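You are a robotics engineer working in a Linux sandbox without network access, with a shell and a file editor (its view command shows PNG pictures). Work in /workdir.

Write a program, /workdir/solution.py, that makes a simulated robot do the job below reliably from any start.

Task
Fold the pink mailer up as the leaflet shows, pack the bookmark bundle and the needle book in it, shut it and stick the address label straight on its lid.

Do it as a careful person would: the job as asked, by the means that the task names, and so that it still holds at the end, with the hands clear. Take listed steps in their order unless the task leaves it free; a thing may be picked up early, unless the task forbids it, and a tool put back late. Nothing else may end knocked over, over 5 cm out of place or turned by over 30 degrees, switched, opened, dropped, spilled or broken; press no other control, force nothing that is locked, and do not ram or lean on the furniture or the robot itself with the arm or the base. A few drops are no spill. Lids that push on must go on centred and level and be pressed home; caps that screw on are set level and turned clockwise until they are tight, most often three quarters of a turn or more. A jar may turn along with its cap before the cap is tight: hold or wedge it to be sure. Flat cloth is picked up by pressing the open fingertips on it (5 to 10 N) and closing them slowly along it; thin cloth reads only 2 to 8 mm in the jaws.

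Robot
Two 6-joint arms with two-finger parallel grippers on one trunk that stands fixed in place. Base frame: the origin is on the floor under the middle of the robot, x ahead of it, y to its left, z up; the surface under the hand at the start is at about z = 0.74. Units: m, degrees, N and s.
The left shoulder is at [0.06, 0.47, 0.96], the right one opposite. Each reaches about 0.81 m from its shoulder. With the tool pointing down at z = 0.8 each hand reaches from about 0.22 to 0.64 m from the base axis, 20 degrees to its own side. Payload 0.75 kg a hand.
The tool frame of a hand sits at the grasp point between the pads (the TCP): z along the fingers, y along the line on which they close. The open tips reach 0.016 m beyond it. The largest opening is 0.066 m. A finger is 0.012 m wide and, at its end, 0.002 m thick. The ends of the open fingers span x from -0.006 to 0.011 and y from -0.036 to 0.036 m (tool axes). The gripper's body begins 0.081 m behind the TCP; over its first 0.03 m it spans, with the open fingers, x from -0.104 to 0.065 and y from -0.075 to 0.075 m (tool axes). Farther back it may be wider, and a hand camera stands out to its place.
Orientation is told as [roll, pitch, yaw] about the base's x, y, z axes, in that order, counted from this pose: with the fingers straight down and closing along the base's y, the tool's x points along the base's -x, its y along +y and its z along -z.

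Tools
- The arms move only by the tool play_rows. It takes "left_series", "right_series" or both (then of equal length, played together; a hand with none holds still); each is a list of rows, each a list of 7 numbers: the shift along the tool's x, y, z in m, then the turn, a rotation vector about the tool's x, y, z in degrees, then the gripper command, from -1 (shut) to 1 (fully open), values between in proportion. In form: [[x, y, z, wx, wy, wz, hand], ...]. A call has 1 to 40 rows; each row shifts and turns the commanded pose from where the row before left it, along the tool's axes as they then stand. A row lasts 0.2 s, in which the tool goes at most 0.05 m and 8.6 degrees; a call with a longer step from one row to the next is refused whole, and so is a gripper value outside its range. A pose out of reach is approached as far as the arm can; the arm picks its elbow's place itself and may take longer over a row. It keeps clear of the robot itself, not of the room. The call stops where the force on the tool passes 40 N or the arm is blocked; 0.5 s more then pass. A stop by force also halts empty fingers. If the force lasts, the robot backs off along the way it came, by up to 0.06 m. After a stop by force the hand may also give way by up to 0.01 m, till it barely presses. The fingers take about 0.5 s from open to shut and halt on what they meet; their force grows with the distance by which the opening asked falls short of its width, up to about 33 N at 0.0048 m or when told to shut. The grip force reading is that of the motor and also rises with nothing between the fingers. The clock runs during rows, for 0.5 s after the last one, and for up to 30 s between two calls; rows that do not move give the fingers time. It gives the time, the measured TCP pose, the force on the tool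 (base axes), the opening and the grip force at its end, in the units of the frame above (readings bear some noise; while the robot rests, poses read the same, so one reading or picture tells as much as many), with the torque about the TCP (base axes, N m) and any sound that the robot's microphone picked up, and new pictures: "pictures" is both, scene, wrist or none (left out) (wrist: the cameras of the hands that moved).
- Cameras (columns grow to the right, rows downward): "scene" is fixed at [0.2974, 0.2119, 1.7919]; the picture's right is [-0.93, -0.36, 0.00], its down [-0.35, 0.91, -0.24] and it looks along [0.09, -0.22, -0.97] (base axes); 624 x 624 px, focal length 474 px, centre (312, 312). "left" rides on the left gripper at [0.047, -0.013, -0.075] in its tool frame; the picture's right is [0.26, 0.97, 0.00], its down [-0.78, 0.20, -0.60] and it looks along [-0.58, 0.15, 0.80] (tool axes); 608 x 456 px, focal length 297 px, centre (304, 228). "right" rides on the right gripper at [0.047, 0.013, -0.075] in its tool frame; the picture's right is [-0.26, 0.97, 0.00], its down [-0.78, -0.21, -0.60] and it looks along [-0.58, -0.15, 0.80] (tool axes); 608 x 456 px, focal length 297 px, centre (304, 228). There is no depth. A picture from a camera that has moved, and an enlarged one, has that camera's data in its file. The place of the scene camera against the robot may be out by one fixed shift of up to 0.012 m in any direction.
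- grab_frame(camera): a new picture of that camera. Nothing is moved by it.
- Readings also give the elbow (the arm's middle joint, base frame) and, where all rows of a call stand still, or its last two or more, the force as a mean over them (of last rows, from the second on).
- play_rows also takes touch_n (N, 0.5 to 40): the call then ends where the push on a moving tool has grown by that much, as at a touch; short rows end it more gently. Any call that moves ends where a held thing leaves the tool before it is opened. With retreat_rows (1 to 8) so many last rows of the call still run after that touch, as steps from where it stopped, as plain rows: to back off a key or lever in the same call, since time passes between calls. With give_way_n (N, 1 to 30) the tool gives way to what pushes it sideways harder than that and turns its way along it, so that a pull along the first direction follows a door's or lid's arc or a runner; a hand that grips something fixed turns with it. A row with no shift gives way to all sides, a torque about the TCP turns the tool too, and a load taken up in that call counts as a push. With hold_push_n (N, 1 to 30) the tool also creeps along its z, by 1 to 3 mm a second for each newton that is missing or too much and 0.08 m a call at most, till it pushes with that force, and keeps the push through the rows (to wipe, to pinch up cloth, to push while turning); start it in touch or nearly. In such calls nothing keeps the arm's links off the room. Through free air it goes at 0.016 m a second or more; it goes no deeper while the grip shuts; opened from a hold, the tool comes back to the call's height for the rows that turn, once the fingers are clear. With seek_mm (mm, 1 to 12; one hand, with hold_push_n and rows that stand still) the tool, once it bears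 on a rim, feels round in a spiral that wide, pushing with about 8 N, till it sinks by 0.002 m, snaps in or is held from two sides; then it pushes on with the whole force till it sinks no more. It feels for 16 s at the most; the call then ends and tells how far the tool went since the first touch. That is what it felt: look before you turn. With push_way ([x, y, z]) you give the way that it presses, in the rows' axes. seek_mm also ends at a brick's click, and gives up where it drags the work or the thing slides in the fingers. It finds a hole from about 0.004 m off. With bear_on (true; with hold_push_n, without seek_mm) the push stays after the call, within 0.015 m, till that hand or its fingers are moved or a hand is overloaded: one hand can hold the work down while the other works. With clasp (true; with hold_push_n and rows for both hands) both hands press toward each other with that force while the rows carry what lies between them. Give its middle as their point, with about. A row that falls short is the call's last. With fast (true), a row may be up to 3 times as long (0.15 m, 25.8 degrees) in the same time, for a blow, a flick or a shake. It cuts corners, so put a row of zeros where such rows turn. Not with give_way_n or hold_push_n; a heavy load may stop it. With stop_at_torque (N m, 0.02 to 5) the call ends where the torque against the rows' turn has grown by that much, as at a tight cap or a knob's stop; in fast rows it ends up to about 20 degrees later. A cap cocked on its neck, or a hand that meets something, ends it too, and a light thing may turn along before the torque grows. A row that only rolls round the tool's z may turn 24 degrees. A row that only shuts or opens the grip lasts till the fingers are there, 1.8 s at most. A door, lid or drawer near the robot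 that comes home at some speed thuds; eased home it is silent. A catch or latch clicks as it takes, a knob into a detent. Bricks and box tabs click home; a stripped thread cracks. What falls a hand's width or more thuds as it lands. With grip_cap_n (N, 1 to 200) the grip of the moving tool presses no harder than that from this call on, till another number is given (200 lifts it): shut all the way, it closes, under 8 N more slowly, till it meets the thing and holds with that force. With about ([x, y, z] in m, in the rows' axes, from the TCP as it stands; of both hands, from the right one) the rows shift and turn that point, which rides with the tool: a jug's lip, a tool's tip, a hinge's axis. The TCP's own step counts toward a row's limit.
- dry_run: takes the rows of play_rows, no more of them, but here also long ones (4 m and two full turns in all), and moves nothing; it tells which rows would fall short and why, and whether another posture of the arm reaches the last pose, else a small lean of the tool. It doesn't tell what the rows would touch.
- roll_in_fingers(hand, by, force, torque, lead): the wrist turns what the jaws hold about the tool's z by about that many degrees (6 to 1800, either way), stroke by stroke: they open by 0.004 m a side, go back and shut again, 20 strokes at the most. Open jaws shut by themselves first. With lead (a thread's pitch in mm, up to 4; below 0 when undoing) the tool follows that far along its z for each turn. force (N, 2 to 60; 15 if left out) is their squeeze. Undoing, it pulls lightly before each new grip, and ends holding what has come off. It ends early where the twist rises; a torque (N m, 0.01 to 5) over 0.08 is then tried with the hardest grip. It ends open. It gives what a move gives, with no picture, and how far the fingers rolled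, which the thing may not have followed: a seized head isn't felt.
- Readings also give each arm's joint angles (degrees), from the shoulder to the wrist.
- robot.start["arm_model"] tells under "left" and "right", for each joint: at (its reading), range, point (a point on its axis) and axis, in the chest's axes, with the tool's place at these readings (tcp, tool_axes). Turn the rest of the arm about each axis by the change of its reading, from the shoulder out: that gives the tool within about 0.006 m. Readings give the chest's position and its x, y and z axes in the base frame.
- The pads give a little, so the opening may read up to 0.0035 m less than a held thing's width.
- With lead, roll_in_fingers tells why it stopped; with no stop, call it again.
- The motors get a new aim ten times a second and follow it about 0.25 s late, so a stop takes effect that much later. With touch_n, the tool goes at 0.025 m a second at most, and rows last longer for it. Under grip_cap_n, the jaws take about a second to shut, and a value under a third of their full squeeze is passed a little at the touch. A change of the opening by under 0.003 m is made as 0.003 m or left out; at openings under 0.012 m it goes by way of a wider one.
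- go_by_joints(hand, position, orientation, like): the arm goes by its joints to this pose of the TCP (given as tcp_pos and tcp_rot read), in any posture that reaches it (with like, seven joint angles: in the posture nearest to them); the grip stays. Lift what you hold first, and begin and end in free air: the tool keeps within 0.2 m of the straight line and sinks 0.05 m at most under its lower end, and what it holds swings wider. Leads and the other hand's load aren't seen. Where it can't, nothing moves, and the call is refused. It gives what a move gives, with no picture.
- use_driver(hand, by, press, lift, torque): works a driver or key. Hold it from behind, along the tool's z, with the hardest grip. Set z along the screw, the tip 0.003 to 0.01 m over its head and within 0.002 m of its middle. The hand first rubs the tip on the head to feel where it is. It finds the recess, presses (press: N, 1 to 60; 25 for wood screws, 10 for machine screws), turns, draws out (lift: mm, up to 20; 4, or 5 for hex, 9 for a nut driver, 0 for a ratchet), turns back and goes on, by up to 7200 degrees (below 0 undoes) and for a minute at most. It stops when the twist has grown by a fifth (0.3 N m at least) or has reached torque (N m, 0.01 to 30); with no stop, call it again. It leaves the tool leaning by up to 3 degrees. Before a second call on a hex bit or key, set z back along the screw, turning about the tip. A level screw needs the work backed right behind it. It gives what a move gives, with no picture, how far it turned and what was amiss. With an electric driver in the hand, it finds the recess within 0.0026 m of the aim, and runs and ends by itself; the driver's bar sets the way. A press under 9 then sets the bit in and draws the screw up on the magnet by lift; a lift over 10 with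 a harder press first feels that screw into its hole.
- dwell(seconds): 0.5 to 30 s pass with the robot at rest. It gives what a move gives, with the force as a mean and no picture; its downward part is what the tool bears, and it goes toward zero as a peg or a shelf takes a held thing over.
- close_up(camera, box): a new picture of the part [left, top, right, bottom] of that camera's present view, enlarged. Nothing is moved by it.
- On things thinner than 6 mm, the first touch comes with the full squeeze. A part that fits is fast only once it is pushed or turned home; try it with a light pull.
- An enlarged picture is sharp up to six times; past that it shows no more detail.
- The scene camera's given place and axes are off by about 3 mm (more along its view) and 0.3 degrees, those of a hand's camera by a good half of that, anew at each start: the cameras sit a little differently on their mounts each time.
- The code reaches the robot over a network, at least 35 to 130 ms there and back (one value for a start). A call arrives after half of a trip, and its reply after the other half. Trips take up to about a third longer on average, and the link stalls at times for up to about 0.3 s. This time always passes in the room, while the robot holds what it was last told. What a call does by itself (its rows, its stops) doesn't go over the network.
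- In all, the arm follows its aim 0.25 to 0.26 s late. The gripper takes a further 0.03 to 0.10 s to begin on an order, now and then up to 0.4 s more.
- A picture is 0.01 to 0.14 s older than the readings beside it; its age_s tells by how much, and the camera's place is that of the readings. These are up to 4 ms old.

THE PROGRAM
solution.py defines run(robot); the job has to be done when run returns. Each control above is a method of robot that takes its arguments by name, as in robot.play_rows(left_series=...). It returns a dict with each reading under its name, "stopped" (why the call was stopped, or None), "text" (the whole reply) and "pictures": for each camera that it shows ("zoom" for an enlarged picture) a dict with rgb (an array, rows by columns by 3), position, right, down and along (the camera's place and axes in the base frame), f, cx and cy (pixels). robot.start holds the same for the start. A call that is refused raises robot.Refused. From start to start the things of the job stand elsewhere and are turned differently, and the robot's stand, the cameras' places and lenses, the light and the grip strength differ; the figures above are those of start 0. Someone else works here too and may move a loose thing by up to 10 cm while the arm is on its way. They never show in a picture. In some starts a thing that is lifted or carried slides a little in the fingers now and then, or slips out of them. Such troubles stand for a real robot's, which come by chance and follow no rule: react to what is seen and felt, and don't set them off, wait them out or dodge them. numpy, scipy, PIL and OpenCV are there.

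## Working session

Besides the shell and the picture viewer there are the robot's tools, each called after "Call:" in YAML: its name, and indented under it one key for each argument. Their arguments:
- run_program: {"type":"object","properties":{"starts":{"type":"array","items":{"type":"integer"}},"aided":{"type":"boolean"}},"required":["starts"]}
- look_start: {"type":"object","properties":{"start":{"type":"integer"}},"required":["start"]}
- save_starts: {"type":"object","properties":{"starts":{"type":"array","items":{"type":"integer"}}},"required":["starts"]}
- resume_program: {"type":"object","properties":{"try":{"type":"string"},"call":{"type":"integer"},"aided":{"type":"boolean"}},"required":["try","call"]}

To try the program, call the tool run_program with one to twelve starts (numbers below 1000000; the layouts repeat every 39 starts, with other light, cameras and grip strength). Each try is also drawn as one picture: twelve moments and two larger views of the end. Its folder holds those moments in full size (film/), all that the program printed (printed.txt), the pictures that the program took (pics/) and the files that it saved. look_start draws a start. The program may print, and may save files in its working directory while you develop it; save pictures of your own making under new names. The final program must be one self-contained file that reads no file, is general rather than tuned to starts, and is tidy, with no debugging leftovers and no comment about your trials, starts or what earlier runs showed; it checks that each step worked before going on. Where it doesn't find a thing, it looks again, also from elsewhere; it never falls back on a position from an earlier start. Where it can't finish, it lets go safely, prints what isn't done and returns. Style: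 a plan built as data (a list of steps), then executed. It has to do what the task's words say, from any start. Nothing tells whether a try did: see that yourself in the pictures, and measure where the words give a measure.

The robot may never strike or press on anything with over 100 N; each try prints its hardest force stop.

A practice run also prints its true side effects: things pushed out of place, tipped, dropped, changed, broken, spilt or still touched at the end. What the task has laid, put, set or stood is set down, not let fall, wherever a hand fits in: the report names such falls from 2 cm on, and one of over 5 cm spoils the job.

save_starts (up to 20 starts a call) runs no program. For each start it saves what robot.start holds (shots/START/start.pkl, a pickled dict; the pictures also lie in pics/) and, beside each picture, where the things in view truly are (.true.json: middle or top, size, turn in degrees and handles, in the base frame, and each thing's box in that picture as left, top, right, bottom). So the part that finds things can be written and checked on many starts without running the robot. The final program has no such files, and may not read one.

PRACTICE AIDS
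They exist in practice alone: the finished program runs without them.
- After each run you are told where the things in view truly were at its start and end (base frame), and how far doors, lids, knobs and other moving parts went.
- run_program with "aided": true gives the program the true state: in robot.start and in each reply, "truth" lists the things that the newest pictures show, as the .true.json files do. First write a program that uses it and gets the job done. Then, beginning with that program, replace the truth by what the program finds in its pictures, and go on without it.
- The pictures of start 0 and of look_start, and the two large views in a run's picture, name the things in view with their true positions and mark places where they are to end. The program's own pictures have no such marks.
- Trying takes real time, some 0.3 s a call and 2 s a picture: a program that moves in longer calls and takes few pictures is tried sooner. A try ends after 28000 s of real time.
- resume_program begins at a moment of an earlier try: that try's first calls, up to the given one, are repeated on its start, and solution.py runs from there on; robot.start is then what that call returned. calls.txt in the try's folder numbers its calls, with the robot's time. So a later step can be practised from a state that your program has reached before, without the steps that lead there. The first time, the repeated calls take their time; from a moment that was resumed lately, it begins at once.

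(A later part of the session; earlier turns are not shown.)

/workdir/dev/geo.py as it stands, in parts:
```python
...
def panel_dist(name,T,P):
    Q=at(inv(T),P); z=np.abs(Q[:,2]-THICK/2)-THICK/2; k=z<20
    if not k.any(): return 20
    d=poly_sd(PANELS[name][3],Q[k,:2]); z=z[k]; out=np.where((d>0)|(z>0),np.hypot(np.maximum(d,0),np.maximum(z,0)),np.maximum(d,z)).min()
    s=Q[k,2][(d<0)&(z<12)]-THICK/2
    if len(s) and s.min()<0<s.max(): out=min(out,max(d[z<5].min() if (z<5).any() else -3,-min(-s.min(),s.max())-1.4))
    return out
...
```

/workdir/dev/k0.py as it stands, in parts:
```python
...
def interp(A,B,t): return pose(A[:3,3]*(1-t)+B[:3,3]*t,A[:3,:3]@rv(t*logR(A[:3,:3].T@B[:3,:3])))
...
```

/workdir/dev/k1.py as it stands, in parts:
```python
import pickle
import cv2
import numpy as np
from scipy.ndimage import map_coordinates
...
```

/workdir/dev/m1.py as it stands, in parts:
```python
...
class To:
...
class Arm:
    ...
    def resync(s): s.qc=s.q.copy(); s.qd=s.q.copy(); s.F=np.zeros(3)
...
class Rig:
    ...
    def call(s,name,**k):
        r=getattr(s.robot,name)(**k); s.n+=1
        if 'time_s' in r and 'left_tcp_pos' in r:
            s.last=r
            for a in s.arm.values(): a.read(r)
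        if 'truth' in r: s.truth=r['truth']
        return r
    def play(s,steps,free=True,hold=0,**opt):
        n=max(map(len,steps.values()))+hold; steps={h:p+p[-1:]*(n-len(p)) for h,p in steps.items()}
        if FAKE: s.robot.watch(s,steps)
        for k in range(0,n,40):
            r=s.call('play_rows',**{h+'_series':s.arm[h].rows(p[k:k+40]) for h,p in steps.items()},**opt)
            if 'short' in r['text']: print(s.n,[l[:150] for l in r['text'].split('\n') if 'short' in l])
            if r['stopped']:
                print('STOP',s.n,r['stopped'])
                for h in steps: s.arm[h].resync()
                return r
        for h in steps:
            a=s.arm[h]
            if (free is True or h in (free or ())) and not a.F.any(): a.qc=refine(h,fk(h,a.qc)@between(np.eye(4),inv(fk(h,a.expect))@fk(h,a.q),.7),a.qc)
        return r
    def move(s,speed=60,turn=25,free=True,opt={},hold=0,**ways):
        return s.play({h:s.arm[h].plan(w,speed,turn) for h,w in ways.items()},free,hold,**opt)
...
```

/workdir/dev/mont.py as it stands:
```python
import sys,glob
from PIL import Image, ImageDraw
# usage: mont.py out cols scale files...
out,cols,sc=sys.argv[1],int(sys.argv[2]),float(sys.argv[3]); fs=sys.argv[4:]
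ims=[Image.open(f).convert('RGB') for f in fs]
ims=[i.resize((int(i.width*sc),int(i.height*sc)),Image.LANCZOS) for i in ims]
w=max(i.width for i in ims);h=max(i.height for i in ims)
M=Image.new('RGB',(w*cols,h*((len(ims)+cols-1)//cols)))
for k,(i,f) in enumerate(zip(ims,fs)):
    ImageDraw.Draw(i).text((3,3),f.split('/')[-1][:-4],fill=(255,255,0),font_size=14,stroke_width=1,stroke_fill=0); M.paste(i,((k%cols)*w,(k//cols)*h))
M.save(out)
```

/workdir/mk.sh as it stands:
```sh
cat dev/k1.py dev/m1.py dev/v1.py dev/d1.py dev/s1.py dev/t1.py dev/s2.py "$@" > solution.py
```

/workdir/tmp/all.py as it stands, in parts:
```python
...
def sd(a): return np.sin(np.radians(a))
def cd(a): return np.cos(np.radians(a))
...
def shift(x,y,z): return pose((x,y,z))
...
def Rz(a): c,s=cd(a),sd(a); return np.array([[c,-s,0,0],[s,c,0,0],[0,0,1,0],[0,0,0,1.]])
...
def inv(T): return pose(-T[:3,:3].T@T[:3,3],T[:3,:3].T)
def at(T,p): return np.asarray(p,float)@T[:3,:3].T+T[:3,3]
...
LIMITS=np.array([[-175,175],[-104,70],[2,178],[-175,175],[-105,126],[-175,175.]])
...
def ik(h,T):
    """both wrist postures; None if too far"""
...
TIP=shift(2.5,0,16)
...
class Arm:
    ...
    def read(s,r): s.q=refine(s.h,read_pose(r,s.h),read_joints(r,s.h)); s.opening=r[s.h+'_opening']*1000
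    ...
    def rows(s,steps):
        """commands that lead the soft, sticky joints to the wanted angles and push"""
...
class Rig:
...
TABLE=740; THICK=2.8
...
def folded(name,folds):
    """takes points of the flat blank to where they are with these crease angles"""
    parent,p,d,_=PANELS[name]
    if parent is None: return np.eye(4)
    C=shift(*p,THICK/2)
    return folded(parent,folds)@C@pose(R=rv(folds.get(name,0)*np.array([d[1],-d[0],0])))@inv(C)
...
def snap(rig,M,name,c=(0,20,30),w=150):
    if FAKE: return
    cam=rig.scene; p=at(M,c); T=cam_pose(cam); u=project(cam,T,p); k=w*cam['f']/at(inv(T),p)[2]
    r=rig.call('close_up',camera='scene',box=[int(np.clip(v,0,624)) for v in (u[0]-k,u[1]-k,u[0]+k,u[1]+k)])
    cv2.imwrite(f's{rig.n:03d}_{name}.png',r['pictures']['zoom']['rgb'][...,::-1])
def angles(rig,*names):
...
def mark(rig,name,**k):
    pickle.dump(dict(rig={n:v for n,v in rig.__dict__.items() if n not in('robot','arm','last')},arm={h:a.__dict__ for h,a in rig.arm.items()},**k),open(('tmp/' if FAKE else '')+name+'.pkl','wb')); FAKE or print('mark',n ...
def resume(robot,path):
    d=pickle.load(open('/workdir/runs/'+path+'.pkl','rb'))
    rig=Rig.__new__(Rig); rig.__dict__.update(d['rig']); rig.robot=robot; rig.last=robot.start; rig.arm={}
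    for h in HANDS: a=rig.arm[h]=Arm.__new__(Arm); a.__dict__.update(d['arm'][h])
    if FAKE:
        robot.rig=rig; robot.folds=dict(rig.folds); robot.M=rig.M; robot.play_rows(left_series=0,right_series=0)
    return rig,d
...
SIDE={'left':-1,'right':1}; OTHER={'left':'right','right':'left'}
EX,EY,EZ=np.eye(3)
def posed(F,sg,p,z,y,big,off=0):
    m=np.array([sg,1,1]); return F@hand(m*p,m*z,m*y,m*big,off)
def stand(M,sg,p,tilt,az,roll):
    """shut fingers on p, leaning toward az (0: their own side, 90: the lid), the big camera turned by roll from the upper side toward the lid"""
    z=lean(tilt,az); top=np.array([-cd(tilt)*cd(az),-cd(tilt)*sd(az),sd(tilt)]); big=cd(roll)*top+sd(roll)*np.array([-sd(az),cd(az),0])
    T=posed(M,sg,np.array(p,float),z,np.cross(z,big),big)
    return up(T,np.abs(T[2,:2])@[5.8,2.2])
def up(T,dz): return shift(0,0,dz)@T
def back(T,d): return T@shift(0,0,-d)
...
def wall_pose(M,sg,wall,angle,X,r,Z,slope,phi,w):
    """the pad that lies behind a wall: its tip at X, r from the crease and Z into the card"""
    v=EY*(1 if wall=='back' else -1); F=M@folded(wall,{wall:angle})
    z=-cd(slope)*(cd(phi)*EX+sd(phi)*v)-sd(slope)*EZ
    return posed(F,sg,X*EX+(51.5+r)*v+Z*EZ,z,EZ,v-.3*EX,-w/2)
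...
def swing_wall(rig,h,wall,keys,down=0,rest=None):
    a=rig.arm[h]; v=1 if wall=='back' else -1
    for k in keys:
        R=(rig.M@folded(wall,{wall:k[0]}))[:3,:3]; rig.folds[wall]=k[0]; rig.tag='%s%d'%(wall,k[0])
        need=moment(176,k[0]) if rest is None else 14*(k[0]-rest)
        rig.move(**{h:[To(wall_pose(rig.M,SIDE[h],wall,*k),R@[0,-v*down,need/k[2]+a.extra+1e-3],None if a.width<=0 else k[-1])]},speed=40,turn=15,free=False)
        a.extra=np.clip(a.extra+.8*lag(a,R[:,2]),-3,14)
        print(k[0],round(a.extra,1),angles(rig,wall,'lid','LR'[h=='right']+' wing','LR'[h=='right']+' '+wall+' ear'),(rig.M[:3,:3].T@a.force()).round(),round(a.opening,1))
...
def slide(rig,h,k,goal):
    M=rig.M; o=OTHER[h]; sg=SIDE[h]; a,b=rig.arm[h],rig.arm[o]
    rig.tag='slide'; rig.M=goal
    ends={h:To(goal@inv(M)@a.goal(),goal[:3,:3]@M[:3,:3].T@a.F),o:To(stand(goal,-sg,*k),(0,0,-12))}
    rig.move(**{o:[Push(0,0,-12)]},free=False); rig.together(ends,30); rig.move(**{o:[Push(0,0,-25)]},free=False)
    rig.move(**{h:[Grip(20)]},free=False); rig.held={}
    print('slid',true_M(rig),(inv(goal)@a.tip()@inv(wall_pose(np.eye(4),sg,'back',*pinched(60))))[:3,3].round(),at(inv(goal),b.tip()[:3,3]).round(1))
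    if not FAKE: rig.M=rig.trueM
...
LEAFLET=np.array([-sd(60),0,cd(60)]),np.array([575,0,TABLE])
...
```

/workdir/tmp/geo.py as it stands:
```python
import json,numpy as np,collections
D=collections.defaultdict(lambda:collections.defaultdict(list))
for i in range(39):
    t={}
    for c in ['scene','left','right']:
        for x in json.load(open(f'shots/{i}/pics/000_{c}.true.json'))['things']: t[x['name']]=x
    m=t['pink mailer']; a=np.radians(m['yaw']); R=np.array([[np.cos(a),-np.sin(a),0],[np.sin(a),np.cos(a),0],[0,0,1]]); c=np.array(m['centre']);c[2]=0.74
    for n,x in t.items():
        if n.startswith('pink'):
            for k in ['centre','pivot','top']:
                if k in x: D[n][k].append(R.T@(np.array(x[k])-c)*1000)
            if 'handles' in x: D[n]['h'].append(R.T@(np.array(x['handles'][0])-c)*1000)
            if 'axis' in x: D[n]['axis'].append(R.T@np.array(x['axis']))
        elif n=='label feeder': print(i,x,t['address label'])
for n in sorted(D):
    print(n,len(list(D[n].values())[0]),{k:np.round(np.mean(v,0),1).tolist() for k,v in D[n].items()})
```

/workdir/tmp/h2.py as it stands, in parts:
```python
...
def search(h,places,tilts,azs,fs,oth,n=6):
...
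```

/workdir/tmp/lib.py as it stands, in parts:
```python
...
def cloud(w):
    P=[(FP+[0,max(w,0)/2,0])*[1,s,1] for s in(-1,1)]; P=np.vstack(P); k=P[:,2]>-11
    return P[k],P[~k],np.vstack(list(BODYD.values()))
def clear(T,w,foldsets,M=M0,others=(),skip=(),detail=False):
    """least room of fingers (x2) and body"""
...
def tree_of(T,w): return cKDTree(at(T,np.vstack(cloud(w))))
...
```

```bash
cd /workdir
cat > tmp/dp.py <<'E'
exec(open('tmp/lib.py').read())
import itertools
M0=shift(370,0,TABLE)@Rz(-90)
def arm_margin(h,T,ys=(-45,15,70)):
    br=[]
    for y in ys:
        qs=ik(h,shift(0,y,0)@T@inv(TIP))
        if not qs: return np.array([-9,-9])
        br.append([min((q-LIMITS[:,0]).min(),(LIMITS[:,1]-q).min(),abs(q[4])-10,(q[2]-30)/2) for q in qs])
    return np.min(br,0)
def dp(h,stages,options,posef,clearf,cap=20,step=30,cost=.02):
    """stages: list; options: list of tuples. best smooth path per wrist branch"""
    S=[]
    for s in stages:
        row=[]
        for o in options(s):
            T=posef(s,o); m=arm_margin(h,T)
            if m.max()<4: continue
            c,k=clearf(s,o,T)
            if c>0: row.append((o,T,np.minimum(np.minimum(2*m,c),cap),k,np.array(ik(h,T@inv(TIP)))))
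        S.append(row); 
        if not row: print('none at',s); return
    for b in(0,1):
        val=[(-np.exp(-r[2][b]/5)*30,[r]) for r in S[0]]
        for row in S[1:]:
            Q=np.array([v[1][-1][4][b] for v in val]); V=np.array([v[0] for v in val]); new=[]
            for r in row:
                d=np.abs(Q-r[4][b]).max(1); sc=V-cost*d**2/10-1e3*(d>step*2); j=sc.argmax(); new.append((sc[j]-np.exp(-r[2][b]/5)*30,val[j][1]+[r]))
            val=new
        v=max(val,key=lambda v:v[0]); print('bend',(1,-1)[b],round(v[0],1))
        if v[0]>-100:
            for s,r in zip(stages,v[1]): print('  ',s,r[0],round(r[2][b]),r[3],r[4][b].round().astype(int))
def push_pose(M,sg,wall,angle,X,r,alpha,phi,roll):
    v=EY*(1 if wall=='back' else -1); F=M@folded(wall,{wall:angle}); e=cd(phi)*EX+sd(phi)*v
    z=-cd(alpha)*e+sd(alpha)*EZ; big=cd(roll)*(-sd(alpha)*e-cd(alpha)*EZ)+sd(roll)*(cd(phi)*v-sd(phi)*EX)
    T=posed(np.eye(4),sg,X*EX+(51.5+r)*v,z,np.cross(z,big),big)
    return F@up(T,-np.abs(T[2,:2])@[5.8,2.2])
E
cat > tmp/f1.py <<'E'
exec(open('tmp/dp.py').read())
wall=sys.argv[1]; h=sys.argv[2]; sg=SIDE[h]; X=float(sys.argv[3])
hold=tree_of(stand(M0,-sg,*(((0,-10,3),35,-75,110) if wall=='back' else ((77,23,3),39,-10,100))),0)
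def cl(s,o,T):
    f={'back':s,'lid':-25 if s!=130 else -45} if wall=='back' else {'front':s,'back':90,'lid':-25}
    c,k=clear(T,0,[f],M0,[hold] if wall=='front' or s<=130 else [],skip=[wall])
    body=at(T,cloud(0)[2]); F=M0@folded(wall,f)
    return min((c,k),(panel_dist(wall,F,body),'wall'),(4*panel_dist(wall,F,at(T,cloud(0)[1]))+6,'f.wall'),(((body-LEAFLET[1])@LEAFLET[0]).min(),'leaf'),(body[:,2].min()-TABLE-15,'tray'))
dp(h,[66,90,110,130,150,170],lambda s:itertools.product((20,35,50,65),(0,20,40,60),range(-60,200,30)),lambda s,o:push_pose(M0,sg,wall,s,X,48,*o),cl)
E
(time python3 tmp/f1.py back left 55) > tmp/o1 2>&1 & python3 tmp/f1.py front left -20; wait; cat tmp/o1
```

```text
none at 66
none at 66

real	0m0.726s
user	0m0.575s
sys	0m0.072s
```

```bash
cd /workdir && cat > tmp/f2.py <<'E'
exec(open('tmp/dp.py').read())
for wall,X in(('back',55),('front',-20)):
  for o in [(20,40,0),(35,40,0),(20,60,0),(20,40,90),(20,40,180)]:
    T=push_pose(M0,-1,wall,66,X,48,*o); f={wall:66,'lid':-25}
    print(wall,o,arm_margin('left',T).round(),clear(T,0,[f],M0,detail=True),at(inv(M0),T[:3,3]).round(),T[:3,2].round(2))
E
python3 tmp/f2.py
```

```text
back (20, 40, 0) [-10. -10.] {'table': -2, 'f.back': 4, 'lid': -2, 'f.lid': -18, 'tuck': -10, 'f.L back ear': 9, 'L wing': -14, 'f.L wing': -23} [-55.  77.  42.] [-0.56 -0.72 -0.41]
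back (35, 40, 0) [-9 -9] {'table': -31, 'f.back': 10, 'lid': 0, 'f.lid': 6, 'tuck': -8, 'L wing': -14, 'f.L wing': -3} [-55.  77.  43.] [-0.74 -0.63 -0.25]
back (20, 60, 0) [-9 -9] {'f.back': 4, 'lid': -13, 'f.lid': -28, 'tuck': -13, 'L wing': -14, 'f.L wing': -29} [-55.  77.  42.] [-0.64 -0.47 -0.6 ]
back (20, 40, 90) [-7. -7.] {'f.back': -2, 'f.lid': -27, 'tuck': -5, 'f.L back ear': 6, 'L wing': -14, 'f.L wing': -30} [-55.  74.  44.] [-0.56 -0.72 -0.41]
back (20, 40, 180) [-7. -7.] {'table': 13, 'f.back': 0, 'lid': -1, 'f.lid': -27, 'tuck': -8, 'f.L back ear': 2, 'L wing': -13, 'f.L wing': -29} [-55.  77.  42.] [-0.56 -0.72 -0.41]
front (20, 40, 0) [12. 26.] {'table': -2, 'robot': -35, 'f.front': 4} [ 20. -77.  42.] [ 0.56 -0.72 -0.41]
front (35, 40, 0) [19. 19.] {'table': -31, 'robot': -44, 'f.front': 10} [ 20. -77.  43.] [ 0.74 -0.63 -0.25]
front (20, 60, 0) [22. -2.] {'robot': -44, 'f.front': 4} [ 20. -77.  42.] [ 0.64 -0.47 -0.6 ]
front (20, 40, 90) [11. 26.] {'robot': -17, 'front': 2, 'f.front': 1, 'L front ear': 2} [ 20. -74.  44.] [ 0.56 -0.72 -0.41]
front (20, 40, 180) [11. 26.] {'table': 13, 'robot': -18, 'front': 7, 'f.front': 1, 'L front ear': 5} [ 20. -77.  42.] [ 0.56 -0.72 -0.41]
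```

```bash
cd /workdir && cat > tmp/f1.py <<'E'
exec(open('tmp/dp.py').read())
wall=sys.argv[1]; h=sys.argv[2]; sg=SIDE[h]; X=float(sys.argv[3]); n='LR'[h=='right']+' '
hold=tree_of(stand(M0,-sg,*(((0,-10,3),35,-75,110) if wall=='back' else ((77,23,3),39,-10,100))),0)
def cl(s,o,T):
    f={'back':s,'lid':-25 if s!=130 else -40} if wall=='back' else {'front':s,'back':90,'lid':-25}
    soft=[n+wall+' ear',n+'wing']
    c,k=clear(T,0,[f],M0,[hold] if wall=='front' or s<=130 else [],skip=[wall]+soft)
    body=at(T,cloud(0)[2]); F=M0@folded(wall,f)
    return min((c,k),*[(panel_dist(p,M0@folded(p,f),body),p) for p in[wall]+soft],(6*panel_dist(wall,F,at(T,cloud(0)[1]))+12,'f.wall'),(((body-LEAFLET[1])@LEAFLET[0]).min(),'leaf'),(body[:,2].min()-TABLE-8,'tray'))
dp(h,[68,90,110,130,150,170],lambda s:itertools.product((5,15,25,35,50),(0,15,30,45),range(-60,200,30)),lambda s,o:push_pose(M0,sg,wall,s,X,48,*o),cl)
E
(python3 tmp/f1.py back left 74) > tmp/o1 2>&1 & python3 tmp/f1.py front left 20; wait; cat tmp/o1
```

```text
bend 1 -1130.6
bend -1 -52.4
   68 (15, 45, 180) 1 f.wall [-67  33 124 -19 -36 -43]
   90 (35, 45, 180) 18 robot [-68  32 120 -38 -31 -40]
   110 (35, 30, 90) 20 L wing [-58  33 120   5 -27  -4]
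   130 (35, 30, 0) 13 L wing [-51  34 112  64 -21  21]
   150 (35, 15, -30) 10 L front ear [-46  39 110  64 -32  31]
   170 (50, 0, -60) 9 lid [-49  39 104  90 -19   8]
bend 1 -53.3
   68 (15, 30, 90) 0 f.lid [-25  61  69 -73  79  97]
   90 (25, 30, 120) 5 L wing [-26  55  75 -68  74 144]
   110 (35, 15, 90) 10 f.lid [-27  56  77 -70  77 140]
   130 (50, 0, 60) 15 f.lid [-29  58  68 -59  82 126]
   150 (50, 0, 30) 20 L back ear [-33  47  86 -58  62 112]
   170 (50, 0, 0) 20 L back ear [-37  40 100 -66  41 102]
bend -1 -53.3
   68 (15, 30, 90) 0 f.lid [-25  61  69 107 -79 -83]
   90 (25, 30, 120) 5 L wing [-26  55  75 112 -74 -36]
   110 (35, 15, 90) 10 f.lid [-27  56  77 110 -77 -40]
   130 (50, 0, 60) 15 f.lid [-29  58  68 121 -82 -54]
   150 (50, 0, 30) 20 L back ear [-33  47  86 122 -62 -68]
   170 (50, 0, 0) 20 L back ear [-37  40 100 114 -41 -78]
```

```bash
cd /workdir && cat > tmp/f1.py <<'E'
exec(open('tmp/dp.py').read())
wall=sys.argv[1]; h=sys.argv[2]; sg=SIDE[h]; X=float(sys.argv[3]); n='LR'[h=='right']+' '
hold=tree_of(stand(M0,-sg,*(((0,-10,3),35,-75,110) if wall=='back' else ((77,23,3),39,-10,100))),0)
W=lambda s:np.interp(s,[90,135,158],[24,22,17])
def cl(s,o,T):
    f={'back':s,'lid':-25 if s<120 else -40} if wall=='back' else {'front':s,'back':90,'lid':-25}
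    soft=[n+wall+' ear',n+'wing']
    c,k=clear(T,W(s),[f],M0,[hold] if wall=='front' or s<=135 else [],skip=[wall]+soft[:1])
    body=at(T,cloud(W(s))[2]); F=M0@folded(wall,f)
    return min((c,k),*[(panel_dist(p,M0@folded(p,f),body),p) for p in[wall]+soft],(((body-LEAFLET[1])@LEAFLET[0]).min(),'leaf'),(body[:,2].min()-TABLE-4,'tray'),(40+o[0]*.5,'bend'))
dp(h,[75,90,105,120,135,147,158],lambda s:itertools.product(range(5,-60,-5),range(-10,45,5)),lambda s,o:wall_pose(M0,sg,wall,s,X,50,0,*o,W(s)),cl)
for s in(147,158,163): print(s,at(wall_pose(M0,sg,wall,s,X,50,0,-45,5,W(s)),cloud(W(s))[0])[:,2].min()-TABLE-2.8)
E
(python3 tmp/f1.py back left 76) > tmp/o1 2>&1 & python3 tmp/f1.py front left 76; wait; cat tmp/o1
```

```text
bend 1 -8.0
   75 (5, 40) 13 L wing [ -44   28  125 -115   33  162]
   90 (0, 35) 20 L wing [ -39   32  121 -107   42  148]
   105 (-10, 35) 20 L wing [ -38   32  119 -106   40  134]
   120 (-20, 30) 20 tray [ -38   34  119 -110   40  125]
   135 (-35, 25) 20 bend [ -41   33  119 -117   31  114]
   147 (-40, 15) 20 bend [ -41   34  119 -121   31  104]
   158 (-45, 5) 16 tray [ -42   35  119 -123   28   90]
bend -1 -6.4
   75 (5, 40) 20 L wing [-44  28 125  65 -33 -18]
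   90 (0, 35) 20 L wing [-39  32 121  73 -42 -32]
   105 (-10, 35) 20 L wing [-38  32 119  74 -40 -46]
   120 (-20, 30) 20 tray [-38  34 119  70 -40 -55]
   135 (-35, 25) 20 bend [-41  33 119  63 -31 -66]
   147 (-40, 15) 20 bend [-41  34 119  59 -31 -76]
   158 (-45, 5) 16 tray [-42  35 119  57 -28 -90]
147 11.779638508910875
158 4.319330343486695
163 0.2308383569071113
bend 1 -114.1
bend -1 -36.0
   75 (-25, 25) 5 tray [-24  62  68 106 -86 -74]
   90 (-25, 20) 6 f.L wing [-25  56  80 104 -78 -54]
   105 (-35, 15) 10 f.L wing [-26  56  78 109 -80 -42]
   120 (-45, 5) 9 tray [-27  58  73 116 -83 -29]
   135 (-50, 0) 13 f.L wing [-29  54  78 122 -76 -17]
   147 (-50, -5) 13 f.L wing [-31  50  84 122 -68  -4]
   158 (-50, -10) 14 tray [-32  48  89 122 -61   8]
147 11.779638508910875
158 4.319330343486695
163 0.2308383569071113
```

```bash
cd /workdir && python3 - <<'E'
s=open('dev/m1.py').read()
old=s[s.index("        for k in range(0,n,40):"):s.index("        for h in steps:\n            a=s.arm[h]\n            if (free")]
new='''        k=0
        while k<n:
            r=s.call('play_rows',**{h+'_series':s.arm[h].rows(p[k:k+40]) for h,p in steps.items()},**opt)
            if 'short' in r['text']: print(s.n,[l[:150] for l in r['text'].split('\\n') if 'short' in l])
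            if r['stopped']:
                print('STOP',s.n,r['stopped'][:80]); done=int(re.search(r'row (\\d+)',r['stopped']+' row 1')[1])
                for h in steps: s.arm[h].resync()
                if 'left the tool' not in r['stopped']: return r
                k=min(k+done,n-1)
            else: k+=40
'''
open('dev/m1.py','w').write(s.replace(old,new))
s=open('dev/k1.py').read(); open('dev/k1.py','w').write(s.replace("import pickle\n","import pickle\nimport re\n"))
E
cat > dev/e22.py <<'E'
OVER=[(60,74,50,0,0,25,22),(75,74,50,0,0,25,22),(90,74,50,0,-8,22,24),(105,75,50,0,-20,18,26),(118,76,50,0,-32,12,28),(130,76,50,0,-42,5,26),(140,76,50,0,-47,0,23),(150,76,50,0,-50,-5,20),(157,76,50,0,-50,-8,18)]
def run(robot):
    rig,d=resume(robot,'031_start24/pinched'); h='left'; sg=-1; a=rig.arm[h]; goal=shift(370,40,TABLE)@Rz(-90)
    slide(rig,h,((0,-10,3),35,-75,110),goal); a.extra=0
    swing_wall(rig,h,'back',OVER[:6]); mark(rig,'a130')
    swing_wall(rig,h,'back',OVER[6:]+OVER[-1:]); snap(rig,rig.M,'a157',(0,0,50),170); mark(rig,'a157')
    rig.call('dwell',seconds=20); a.extra=0
    swing_wall(rig,h,'back',[OVER[5],OVER[3],(92,76,50,0,-20,18,26)],0,92)
    rig.tag='out'; T=wall_pose(rig.M,sg,'back',88,76,50,-8,-20,18,30); rig.move(**{h:[To(T,(0,0,0),30),back(T,100)]},free=False); print(angles(rig)); mark(rig,'backdone',h=h)
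E
sh mk.sh dev/e22.py; python3 dev/fake.py 24; grep -n "slide(" dev/e1[0-9].py | head
```

```text
   slide 3 r r.tip-/base:-6 r.tip+/base:-6
   slide 30 l r SING8 l.fing-/L wing:-15 r.tip-/base:-7 r.tip+/base:-7
   slide 3 r l.fing-/L wing:-14
   slide 3 l l.fing-/L wing:-7
   back60 2 l l.fing-/L wing:-2
   back90 5 l l.fing-/L back ear:-4 l.fing-/L wing:-4
   back105 6 l l.fing-/L back ear:-6 l.fing-/L wing:-4
   back118 6 l l.fing-/L back ear:-5 r.rail/lid:-15 r.rail/tuck:-0
   back130 6 l r.rail/lid:-15 r.rail/tuck:0 r.cam/lid:-6 r.cam/tuck:1 r.wrist/tuck:-5
   back140 5 l r.fing+/lid:-15 r.rail/lid:-15 r.rail/tuck:-7 r.cam/lid:-15 r.cam/tuck:-6 r.D405/lid:-13 r.D405/tuck:-14 r.D405/R wing:-11 r.wrist/lid:3 r.wrist/tuck:-14
   back150 4 l r.fing-/lid:-13 r.fing+/lid:-15 r.rail/lid:-14 r.rail/tuck:-14 r.cam/lid:-15 r.cam/tuck:-15 r.D405/lid:-14 r.D405/tuck:-14 r.D405/R wing:-9 r.wrist/tuck:-12
   back157 3 l r.fing-/lid:-15 r.fing+/lid:-15 r.rail/lid:-14 r.rail/tuck:-15 r.cam/lid:-9 r.cam/tuck:-1 r.D405/lid:-7 r.D405/tuck:-8 r.D405/R wing:0 r.wrist/tuck:4
   back157 1 l r.fing-/lid:-15 r.fing+/lid:-14 r.rail/lid:-14 r.rail/tuck:-15 r.cam/lid:3 r.D405/lid:1 r.D405/tuck:1
   back130 11 l r.fing-/lid:-15 r.fing+/lid:-15 r.rail/lid:-14 r.rail/tuck:-14 r.cam/lid:-15 r.cam/tuck:-11 r.D405/lid:-14 r.D405/tuck:-14 r.D405/R wing:-11 r.wrist/tuck:-14
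   back105 11 l l.fing-/L back ear:-6 r.rail/lid:-15 r.rail/tuck:-2 r.cam/lid:-0 r.cam/tuck:1 r.wrist/tuck:2
   back92 5 l l.fing-/L back ear:-6 l.fing-/L wing:-3
rows 119
dev/e14.py:3:    slide(rig,'left',((0,-10,3),35,-75,-90),goal); overfold_back(rig,'left')
```

```bash
cd /workdir && sed -i 's/35,-75,110),goal/35,-75,-90),goal/' dev/e22.py && sh mk.sh dev/e22.py; python3 dev/fake.py 24 | cut -c1-170
```

```text
   slide 3 r r.tip-/base:-6 r.tip+/base:-6
   slide 30 l r l.fing-/L wing:-15 r.tip-/base:-6 r.tip+/base:-6
   slide 3 r l.fing-/L wing:-14
   slide 3 l l.fing-/L wing:-7
   back60 2 l l.fing-/L wing:-2
   back90 5 l l.fing-/L back ear:-4 l.fing-/L wing:-4
   back105 6 l l.fing-/L back ear:-6 l.fing-/L wing:-4
   back118 6 l l.fing-/L back ear:-5 r.rail/lid:-15 r.rail/tuck:-2
   back130 6 l r.rail/lid:-14 r.rail/tuck:-1 r.cam/lid:-11 r.wrist/lid:4 r.wrist/tuck:-5
   back140 5 l r.fing-/lid:-14 r.rail/lid:-14 r.rail/tuck:-5 r.cam/lid:-15 r.cam/R wing:1 r.D405/lid:-4 r.D405/tuck:-15 r.wrist/lid:4 r.wrist/tuck:-14
   back150 4 l r.fing-/lid:-15 r.fing+/lid:-12 r.rail/lid:-15 r.rail/tuck:-14 r.cam/lid:-15 r.cam/tuck:3 r.cam/R wing:-4 r.D405/lid:-2 r.D405/tuck:-15 r.wrist/tuck:-12
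   back157 3 l r.fing-/lid:-14 r.fing+/lid:-14 r.rail/lid:-15 r.rail/tuck:-14 r.cam/lid:-10 r.cam/tuck:2 r.cam/R wing:-4 r.D405/tuck:-12 r.wrist/tuck:3
   back157 1 l r.fing-/lid:-14 r.fing+/lid:-14 r.rail/lid:-15 r.rail/tuck:-14 r.cam/lid:1 r.D405/tuck:2
   back130 11 l r.fing-/lid:-15 r.fing+/lid:-15 r.rail/lid:-14 r.rail/tuck:-14 r.cam/lid:-15 r.cam/tuck:4 r.cam/R wing:-4 r.D405/lid:-4 r.D405/tuck:-15 r.wrist/lid:4 r.wr
   back105 11 l l.fing-/L back ear:-6 r.rail/lid:-15 r.rail/tuck:-2 r.cam/lid:-6 r.wrist/tuck:3
   back92 5 l l.fing-/L back ear:-6 l.fing-/L wing:-3
rows 119
```

Call:
resume_program:
  try: "031_start24"
  call: 35
  aided: true

```text
start 24: the program ran to its end; ended at 121 s after 38 calls; force stops 0; side effects: none; picture: runs/042_start24/film.png
truly, at the start (base frame, m): pink mailer middle [0.38, 0.101, 0.741], turned -79.0 degrees; bookmark bundle middle [0.538, 0.422, 0.753], turned -84.0 degrees; pink mailer inside top [0.384, 0.102, 0.743], turned -79.0 degrees; needle book middle [0.433, 0.414, 0.753], turned -90.0 degrees; address label middle [0.429, -0.276, 0.815], turned -107.0 degrees; pink mailer right front ear middle [0.322, -0.022, 0.741], turned to -0.0 degrees (shut 90.0, open 0.0); pink mailer right outer wall middle [0.402, -0.017, 0.741], turned to -0.0 degrees (shut 90.0, open 0.0); pink mailer front wall middle [0.301, 0.086, 0.741], turned to 0.0 degrees (shut 90.0, open 0.0); pink mailer right wall top middle [0.409, -0.05, 0.741], turned to -0.0 degrees (shut 90.0, open 0.0); pink mailer right inner wall middle [0.414, -0.081, 0.741], turned to -0.0 degrees (shut 90.0, open 0.0); white order tray middle [0.483, 0.418, 0.746], turned -86.0 degrees; pink mailer left lid wing middle [0.519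, 0.23, 0.741], turned to 0.0 degrees (shut 90.0, open 0.0); pink mailer left back ear middle [0.437, 0.224, 0.741], turned to 0.0 degrees (shut 90.0, open 0.0); pink mailer left inner wall middle [0.345, 0.283, 0.741], turned to -0.0 degrees (shut 90.0, open 0.0); pink mailer right back ear middle [0.479, 0.008, 0.741], turned to 0.0 degrees (shut 90.0, open 0.0); pink mailer left wall top middle [0.351, 0.252, 0.741], turned to -0.0 degrees (shut 90.0, open 0.0)
truly, at the end (base frame, m): pink mailer middle [0.331, 0.035, 0.743], turned -89.0 degrees; bookmark bundle middle [0.538, 0.422, 0.753], turned -84.0 degrees; pink mailer inside top [0.335, 0.035, 0.745], turned -89.0 degrees; needle book middle [0.433, 0.414, 0.753], turned -90.0 degrees; address label middle [0.429, -0.276, 0.815], turned -107.0 degrees; pink mailer back wall middle [0.397, 0.036, 0.769], turned to 60.2 degrees (shut 90.0, open 0.0); pink mailer front wall middle [0.25, 0.033, 0.744], turned to 0.4 degrees (shut 90.0, open 0.0); pink mailer left lid wing middle [0.431, 0.136, 0.842], turned to 11.4 degrees (shut 90.0, open 0.0); pink mailer left outer wall middle [0.328, 0.155, 0.746], turned to 0.3 degrees (shut 90.0, open 0.0); pink mailer left back ear middle [0.401, 0.144, 0.766], turned to -23.1 degrees (shut 90.0, open 0.0); pink mailer lid middle [0.437, 0.035, 0.838], turned to -0.3 degrees (shut 90.0, open 0.0); pink mailer right back ear middle [0.399, -0.074, 0.766], turned to 0.0 degrees (shut 90.0, open 0.0); pink mailer right outer wall middle [0.334, -0.086, 0.742], turned to 1.1 degrees (shut 90.0, open 0.0); pink mailer left front ear middle [0.249, 0.143, 0.746], turned to 1.2 degrees (shut 90.0, open 0.0); pink mailer left wall top middle [0.327, 0.188, 0.747], turned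 to 0.1 degrees (shut 90.0, open 0.0); pink mailer right front ear middle [0.254, -0.077, 0.742], turned to 1.0 degrees (shut 90.0, open 0.0)
truly, parts that move: pink mailer right front ear turns from 90 (shut) to 0 (open) degrees: -0 at the start, -0 to 1 on the way, 1 at the end; pink mailer right outer wall turns from 90 (shut) to 0 (open) degrees: -0 at the start, -0 to 1.1 on the way, 1.1 at the end; pink mailer front wall turns from 90 (shut) to 0 (open) degrees: 0 at the start, 0 to 0.4 on the way, 0.4 at the end; pink mailer right wall top turns from 90 (shut) to 0 (open) degrees: -0 at the start, -0 to -0 on the way, -0 at the end; pink mailer right inner wall turns from 90 (shut) to 0 (open) degrees: -0 at the start, -0 to -0 on the way, -0 at the end; pink mailer left lid wing turns from 90 (shut) to 0 (open) degrees: 0 at the start, 0 to 11.5 on the way, 11.4 at the end; pink mailer left back ear turns from 90 (shut) to 0 (open) degrees: 0 at the start, -56.3 to 4.6 on the way, -23.1 at the end; pink mailer left inner wall turns from 90 (shut) to 0 (open) degrees: -0 at the start, -0 to 0.1 on the way, 0.1 at the end
slid (array([-7., -4.]), -4) [-5. -1.  4.] [ -1.1 -11.2   2.5]
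60 -2.3 back=60 lid=1 LBE=1 LW=12 @[366  47 741]-94 [ 4. -3.  0.] 20.6
75 -3.0 back=73 lid=0 LBE=1 LW=11 @[365  47 741]-94 [ 6. -3. -2.] 20.6
90 -3.0 back=88 lid=0 LBE=1 LW=11 @[365  47 741]-94 [ 6. -3. -1.] 24.5
105 -3.0 back=108 lid=0 LBE=1 LW=11 @[365  47 741]-94 [ 1. -8. -2.] 24.5
118 -3.0 back=115 lid=-6 LBE=1 LW=11 @[365  47 741]-94 [ -1. -11.  -7.] 29.0
STOP 51 stopped in row 6 (left hand): the held thing left the tool; the commanded pose i
130 -3.0 back=108 lid=-2 LBE=-34 LW=11 @[348  46 741]-85 [ 7. -3. -1.] 23.4
mark a130 53
140 -3.0 back=95 lid=-0 LBE=-48 LW=11 @[333  40 741]-82 [ 6.  1. -1.] 23.8
150 -3.0 back=97 lid=-0 LBE=-55 LW=11 @[331  40 742]-81 [8. 3. 2.] 21.3
157 -3.0 back=102 lid=-4 LBE=-56 LW=11 @[331  40 744]-81 [12.  8.  3.] 22.0
157 -3.0 back=102 lid=-4 LBE=-56 LW=11 @[331  40 744]-81 [11.  6.  1.] 22.0
mark a157 62
130 -3.0 back=72 lid=-0 LBE=-37 LW=11 @[321  35 744]-85 [1. 4. 8.] 24.5
105 -3.0 back=62 lid=-0 LBE=-25 LW=11 @[325  34 743]-87 [4. 7. 4.] 24.5
92 -3.0 back=60 lid=-0 LBE=-23 LW=11 @[330  35 743]-89 [3. 7. 5.] 24.5
back=60 LBE=-23 LW=11 @[331  35 743]-89
mark backdone 73
```

```bash
cd /workdir && python3 - <<'E'
s=open('dev/m1.py').read()
old=s[s.index("                for h in steps: s.arm[h].resync()\n                if 'left the"):s.index("            else: k+=40")]
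new='''                if 'left the tool' not in r['stopped']:
                    for a in s.arm.values(): a.resync()
                    return r
                for a in s.arm.values(): a.qc=a.q.copy()
                idle={h+'_series':a.rows([(a.qd,a.width,a.F)]*2) for h,a in s.arm.items() if h not in steps}
                if idle: s.call('play_rows',**idle)
                k=min(k+done-1,n-1)
'''
open('dev/m1.py','w').write(s.replace(old,new))
E
sed -i 's/^OVER=.*/OVER=[(60,76,50,0,0,25,20),(75,76,50,0,0,25,20),(90,76,50,0,-5,25,20),(105,76,50,0,-10,25,20),(118,76,50,0,-20,25,20),(130,76,50,0,-32,20,20),(140,76,50,0,-40,15,20),(150,76,50,0,-45,10,20),(157,76,50,0,-47,5,20)]/; s/(92,76,50,0,-20,18,26)/(92,76,50,0,-10,22,20)/; s/88,76,50,-8,-20,18,30/88,76,50,-8,-10,22,30/' dev/e22.py && sh mk.sh dev/e22.py; python3 dev/fake.py 24 | sed 's/ r\.[^ ]*//g'
```

```text
   slide 3 r
   slide 30 l r l.fing-/L wing:-15
   slide 3 r l.fing-/L wing:-14
   slide 3 l l.fing-/L wing:-7
   back60 2 l l.fing-/L wing:-3
   back75 6 l l.tip-/L wing:-5 l.fing-/L wing:-3
   back90 5 l l.fing-/L back ear:-4 l.fing-/L wing:-6
   back105 5 l l.fing-/L back ear:-6 l.fing-/L wing:-5
   back118 5 l l.fing-/L back ear:-6
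   back130 5 l
   back140 4 l wing:1
   back150 4 l wing:-4
   back157 3 l wing:-4
   back157 1 l
   back130 11 l wing:-4
   back105 9 l l.fing-/L back ear:-6
   back92 5 l l.fing-/L back ear:-6 l.fing-/L wing:-4
   out 10 l l.fing-/L wing:-5
rows 114
```

Call:
resume_program:
  try: "031_start24"
  call: 35
  aided: true

```text
start 24: the program ran to its end; ended at 121 s after 39 calls; force stops 0; side effects: order box is still touched; picture: runs/043_start24/film.png
truly, at the start (base frame, m): pink mailer middle [0.38, 0.101, 0.741], turned -79.0 degrees; bookmark bundle middle [0.538, 0.422, 0.753], turned -84.0 degrees; pink mailer inside top [0.384, 0.102, 0.743], turned -79.0 degrees; needle book middle [0.433, 0.414, 0.753], turned -90.0 degrees; address label middle [0.429, -0.276, 0.815], turned -107.0 degrees; pink mailer right front ear middle [0.322, -0.022, 0.741], turned to -0.0 degrees (shut 90.0, open 0.0); pink mailer right outer wall middle [0.402, -0.017, 0.741], turned to -0.0 degrees (shut 90.0, open 0.0); pink mailer front wall middle [0.301, 0.086, 0.741], turned to 0.0 degrees (shut 90.0, open 0.0); pink mailer right wall top middle [0.409, -0.05, 0.741], turned to -0.0 degrees (shut 90.0, open 0.0); pink mailer right inner wall middle [0.414, -0.081, 0.741], turned to -0.0 degrees (shut 90.0, open 0.0); white order tray middle [0.483, 0.418, 0.746], turned -86.0 degrees; pink mailer left lid wing middle [0.519, 0.23, 0.741], turned to 0.0 degrees (shut 90.0, open 0.0); pink mailer left back ear middle [0.437, 0.224, 0.741], turned to 0.0 degrees (shut 90.0, open 0.0); pink mailer left inner wall middle [0.345, 0.283, 0.741], turned to -0.0 degrees (shut 90.0, open 0.0); pink mailer right back ear middle [0.479, 0.008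, 0.741], turned to 0.0 degrees (shut 90.0, open 0.0); pink mailer left wall top middle [0.351, 0.252, 0.741], turned to -0.0 degrees (shut 90.0, open 0.0)
truly, at the end (base frame, m): pink mailer middle [0.364, 0.047, 0.741], turned -93.0 degrees; bookmark bundle middle [0.538, 0.422, 0.753], turned -84.0 degrees; pink mailer inside top [0.368, 0.047, 0.743], turned -93.0 degrees; needle book middle [0.433, 0.414, 0.753], turned -90.0 degrees; address label middle [0.429, -0.276, 0.815], turned -107.0 degrees; pink mailer front wall middle [0.283, 0.051, 0.742], turned to 0.3 degrees (shut 90.0, open 0.0); pink mailer back wall middle [0.415, 0.044, 0.771], turned to 89.9 degrees (shut 90.0, open 0.0); pink mailer left lid wing middle [0.449, 0.143, 0.842], turned to 11.2 degrees (shut 90.0, open 0.0); pink mailer left back ear middle [0.432, 0.151, 0.77], turned to -28.9 degrees (shut 90.0, open 0.0); pink mailer left inner wall middle [0.373, 0.232, 0.742], turned to -0.0 degrees (shut 90.0, open 0.0); pink mailer right outer wall middle [0.357, -0.073, 0.742], turned to 0.0 degrees (shut 90.0, open 0.0); pink mailer left wall top middle [0.372, 0.2, 0.742], turned to -0.0 degrees (shut 90.0, open 0.0); pink mailer right front ear middle [0.278, -0.059, 0.742], turned to 0.0 degrees (shut 90.0, open 0.0); pink mailer left outer wall middle [0.37, 0.167, 0.742], turned to 0.1 degrees (shut 90.0, open 0.0); pink mailer right back ear middle [0.424, -0.061, 0.77], turned to -38.8 degrees (shut 90.0, open 0.0); pink mailer lid middle [0.447, 0.042, 0.839], turned to -39.3 degrees (shut 90.0, open 0.0)
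truly, parts that move: pink mailer right front ear turns from 90 (shut) to 0 (open) degrees: -0 at the start, -0 to -0 on the way, 0 at the end; pink mailer right outer wall turns from 90 (shut) to 0 (open) degrees: -0 at the start, -0 to 0.1 on the way, 0 at the end; pink mailer front wall turns from 90 (shut) to 0 (open) degrees: 0 at the start, 0 to 0.3 on the way, 0.3 at the end; pink mailer right wall top turns from 90 (shut) to 0 (open) degrees: -0 at the start, -0 to -0 on the way, -0 at the end; pink mailer right inner wall turns from 90 (shut) to 0 (open) degrees: -0 at the start, -0 to -0 on the way, -0 at the end; pink mailer left lid wing turns from 90 (shut) to 0 (open) degrees: 0 at the start, 0 to 11.5 on the way, 11.2 at the end; pink mailer left back ear turns from 90 (shut) to 0 (open) degrees: 0 at the start, -65 to 4.6 on the way, -28.9 at the end; pink mailer left inner wall turns from 90 (shut) to 0 (open) degrees: -0 at the start, -0 to -0 on the way, -0 at the end
slid (array([-7., -4.]), -4) [-5. -1.  4.] [ -1.1 -11.1   2.2]
60 -2.6 back=59 lid=1 LBE=1 LW=12 @[365  47 741]-94 [ 3. -3. -0.] 20.6
75 -3.0 back=72 lid=0 LBE=1 LW=11 @[365  47 741]-94 [ 7. -0.  1.] 20.6
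90 -3.0 back=87 lid=0 LBE=1 LW=11 @[365  47 741]-94 [ 7. -3. -3.] 20.6
105 -3.0 back=105 lid=0 LBE=1 LW=11 @[365  47 741]-94 [ 8. -3. -4.] 20.6
118 -3.0 back=115 lid=-5 LBE=1 LW=10 @[365  47 741]-94 [  1. -12.  -9.] 21.0
130 1.1 back=120 lid=-13 LBE=-6 LW=10 @[365  47 741]-93 [  4. -10. -13.] 19.6
mark a130 52
140 1.5 back=136 lid=-41 LBE=-17 LW=10 @[364  47 741]-93 [  3. -11. -16.] 21.3
150 7.8 back=139 lid=-45 LBE=-26 LW=10 @[364  47 741]-93 [  3. -10. -21.] 21.3
157 14.0 back=146 lid=-55 LBE=-30 LW=10 @[364  47 741]-93 [  3. -10. -26.] 21.3
157 14.0 back=152 lid=-64 LBE=-46 LW=10 @[364  47 741]-93 [  4. -11. -28.] 22.7
mark a157 61
STOP 63 stopped in row 6 (left hand): the held thing left the tool; the commanded pose i
130 -3.0 back=141 lid=-50 LBE=-37 LW=10 @[364  47 741]-93 [ 1. -2. -1.] 19.2
105 -3.0 back=106 lid=-40 LBE=-23 LW=11 @[364  47 741]-93 [0. 3. 6.] 18.5
92 -1.3 back=90 lid=-39 LBE=-29 LW=11 @[364  47 741]-93 [-3. -2.  3.] 18.5
back=90 lid=-39 RBE=-39 LBE=-29 LW=11 @[364  47 741]-93
mark backdone 74
```

```bash
cd /workdir && ls runs/043_start24 runs/043_start24/film && python3 dev/mont.py tmp/m.png 2 0.8 runs/043_start24/s*a157.png runs/043_start24/film/11*
```

```text
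runs/043_start24:
a130.pkl
a157.pkl
backdone.pkl
calls.txt
film
film.png
pics
printed.txt
s061_a157.png
solution.py

runs/043_start24/film:
00_60s.png
01_73s.png
02_74s.png
03_77s.png
04_80s.png
05_83s.png
06_86s.png
07_87s.png
08_109s.png
09_117s.png
10_118s.png
11_121s.png
```

View /workdir/tmp/m.png

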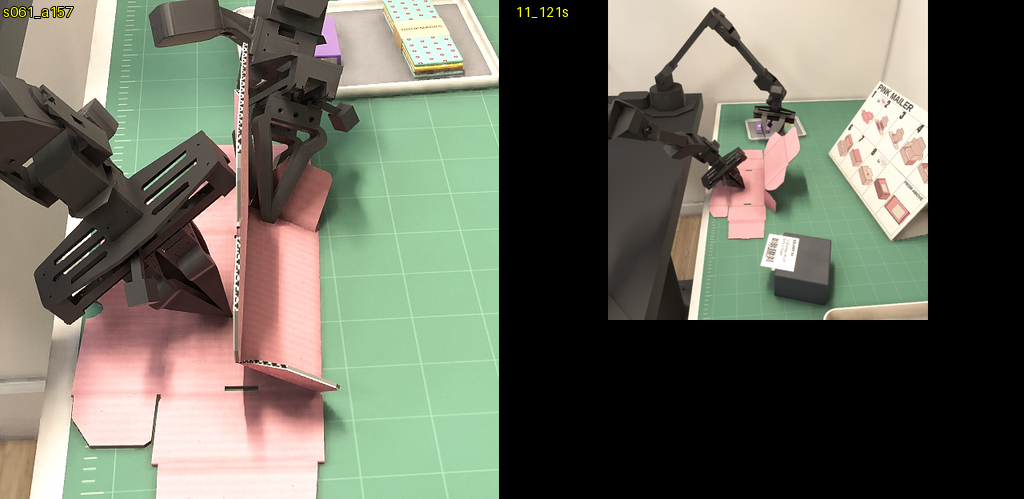

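```bash
cd /workdir
cat tmp/h2.py | head -40
```

```text
exec(open('tmp/lib.py').read())
def search(h,places,tilts,azs,fs,oth,n=6):
  res=[]
  for X,Y in places:
   for tilt in tilts:
    for az in azs:
      for roll in range(-180,180,20):
        T=stand(M0,SIDE[h],(X,Y,3),tilt,az,roll); m,b=arm_ok(h,T)
        if m<5: continue
        c=clear(T,0,fs,others=oth); res.append((round(c[0]),c[1],X,Y,tilt,az,roll,round(m),b,T))
  for r in sorted(res,reverse=True,key=lambda r:r[0])[:n]: print(r[:-1],clear(r[-1],0,fs,others=oth,detail=True))
if __name__=='__main__':
  B=dict(front=82,back=82,lid=-26)
  for k in HOOK+ROLL:
    T=flap_pose(M0,-1,*k); print(k,np.round(arm_ok('left',T)),clear(T,k[3],[B],detail=True))
  for wall in('front','back'):
    for k in EARS:
      T=ear_pose(M0,-1,wall,82,*k); print(k,np.round(arm_ok('left',T)),{a:b for a,b in clear(T,k[2],[B],detail=True).items() if 'f.L '+wall not in a})
  oth=[tree_of(wall_pose(M0,-1,'front',k[0],max(k[1],60),*k[2:]),k[-1]) for k in FRONT[2::2]]
  search('right',[(15,14),(35,14)],(30,38),(15,30),[dict(back=45,front=f) for f in(105,125,140)],oth)
  oth=[tree_of(flap_pose(M0,-1,*k),k[3]) for k in ROLL[5:]]
  search('right',[(30,-12),(45,-12),(45,0)],(25,32,38),(-5,-20),[B],oth)
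```

```bash
cd /workdir && cat > tmp/f3.py <<'E'
exec(open('tmp/h2.py').read().split("if __name__")[0]); M0=shift(370,0,TABLE)@Rz(-90); clear.__defaults__=(M0,)+clear.__defaults__[1:]
B={'back':86,'lid':-30,'L back ear':-20,'R back ear':-20}
PUSH=[(30,68,50,0,22,0,66),(60,60,51,0,2,30,28),(90,60,51,0,-6,32,24),(120,60,51,0,-20,30,28),(135,60,51,0,-31,25,30),(150,60,51,0,-40,18,30)]
oth=[tree_of(wall_pose(M0,-1,'front',*k),k[-1]) for k in PUSH]
fs=[dict(B,front=f,**{'R front ear':e}) for f,e in((100,0),(120,0),(135,-5),(148,-40))]
X=float(sys.argv[1])
search('right',[(X,16),(X,23)],(22,30,38,46),(-15,0,15),fs,oth,4)
E
(python3 tmp/f3.py 25; python3 tmp/f3.py 55) > tmp/o1 & python3 tmp/f3.py 40; python3 tmp/f3.py 70; wait; cat tmp/o1
```

```text
(-5, 'lid', 40.0, 23, 22, -15, -140, 8, -1) {'f.front': -1, 'f.back': 13, 'lid': -5, 'f.lid': 13, 'R wing': 0}
(-5, 'f.front', 40.0, 23, 30, -15, -140, 10, -1) {'f.front': -5, 'f.back': 14, 'lid': -3, 'f.lid': 14, 'R wing': 3, 'f.R wing': 14}
(-5, 'R wing', 40.0, 23, 30, -15, 120, 10, 1) {'front': 13, 'f.front': -2, 'f.back': 6, 'lid': -1, 'f.lid': 6, 'R front ear': 2, 'R wing': -5, 'f.R wing': 12}
(-6, 'R front ear', 40.0, 23, 38, -15, -40, 8, 1) {'front': 9, 'f.front': -3, 'lid': 0, 'R front ear': -6, 'f.R front ear': 9, 'R back ear': 9, 'R wing': -6}
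(8, 'table', 70.0, 16, 46, 0, 100, 22, 1) {'table': 8, 'f.front': 13, 'R front ear': 12, 'R wing': 9}
(8, 'table', 70.0, 23, 46, 0, 100, 22, 1) {'table': 8, 'f.back': 12, 'R front ear': 11, 'f.R back ear': 10, 'R wing': 9, 'f.R wing': 11}
(6, 'R wing', 70.0, 23, 46, 0, -60, 22, -1) {'table': 12, 'f.front': 13, 'f.R front ear': 9, 'f.R back ear': 14, 'R wing': 6}
(5, 'f.R front ear', 70.0, 16, 46, 0, 20, 22, 1) {'f.front': 9, 'f.R front ear': 5, 'R wing': 7}
(-5, 'f.front', 25.0, 23, 30, -15, -140, 10, -1) {'f.front': -5, 'f.back': 14, 'lid': -3, 'f.lid': 14, 'R back ear': 9, 'R wing': -2}
(-7, 'f.front', 25.0, 16, 22, -15, -120, 7, 1) {'f.front': -7, 'lid': -5, 'R wing': 7}
(-7, 'f.front', 25.0, 16, 22, -15, -40, 17, 1) {'front': 9, 'f.front': -7, 'back': 13, 'lid': -4, 'R front ear': 8, 'R back ear': 13, 'R wing': 0}
(-7, 'lid', 25.0, 23, 30, -15, -40, 10, 1) {'front': 3, 'f.front': 2, 'back': 10, 'f.back': 14, 'lid': -7, 'f.lid': 14, 'R front ear': -4, 'R back ear': 5, 'R wing': -4}
(0, 'R wing', 55.0, 16, 46, 0, 100, 21, 1) {'table': 8, 'f.front': 7, 'f.back': 14, 'R front ear': 3, 'f.R front ear': 8, 'R wing': 0}
(0, 'R wing', 55.0, 23, 46, 0, 100, 21, 1) {'table': 8, 'f.back': 2, 'f.lid': 8, 'R front ear': 3, 'f.R back ear': 4, 'R wing': 0, 'f.R wing': 3}
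(-2, 'f.front', 55.0, 23, 30, -15, 120, 10, 1) {'f.front': -2, 'f.back': 6, 'lid': -1, 'f.lid': 12, 'R front ear': 9, 'f.R front ear': 8, 'f.R back ear': 9, 'R wing': 3, 'f.R wing': 9}
(-2, 'R front ear', 55.0, 23, 38, -15, 40, 8, 1) {'front': 14, 'f.front': 2, 'f.back': 14, 'lid': 2, 'tuck': 6, 'R front ear': -2, 'f.R front ear': 15, 'f.R back ear': 14, 'R wing': -1}
```

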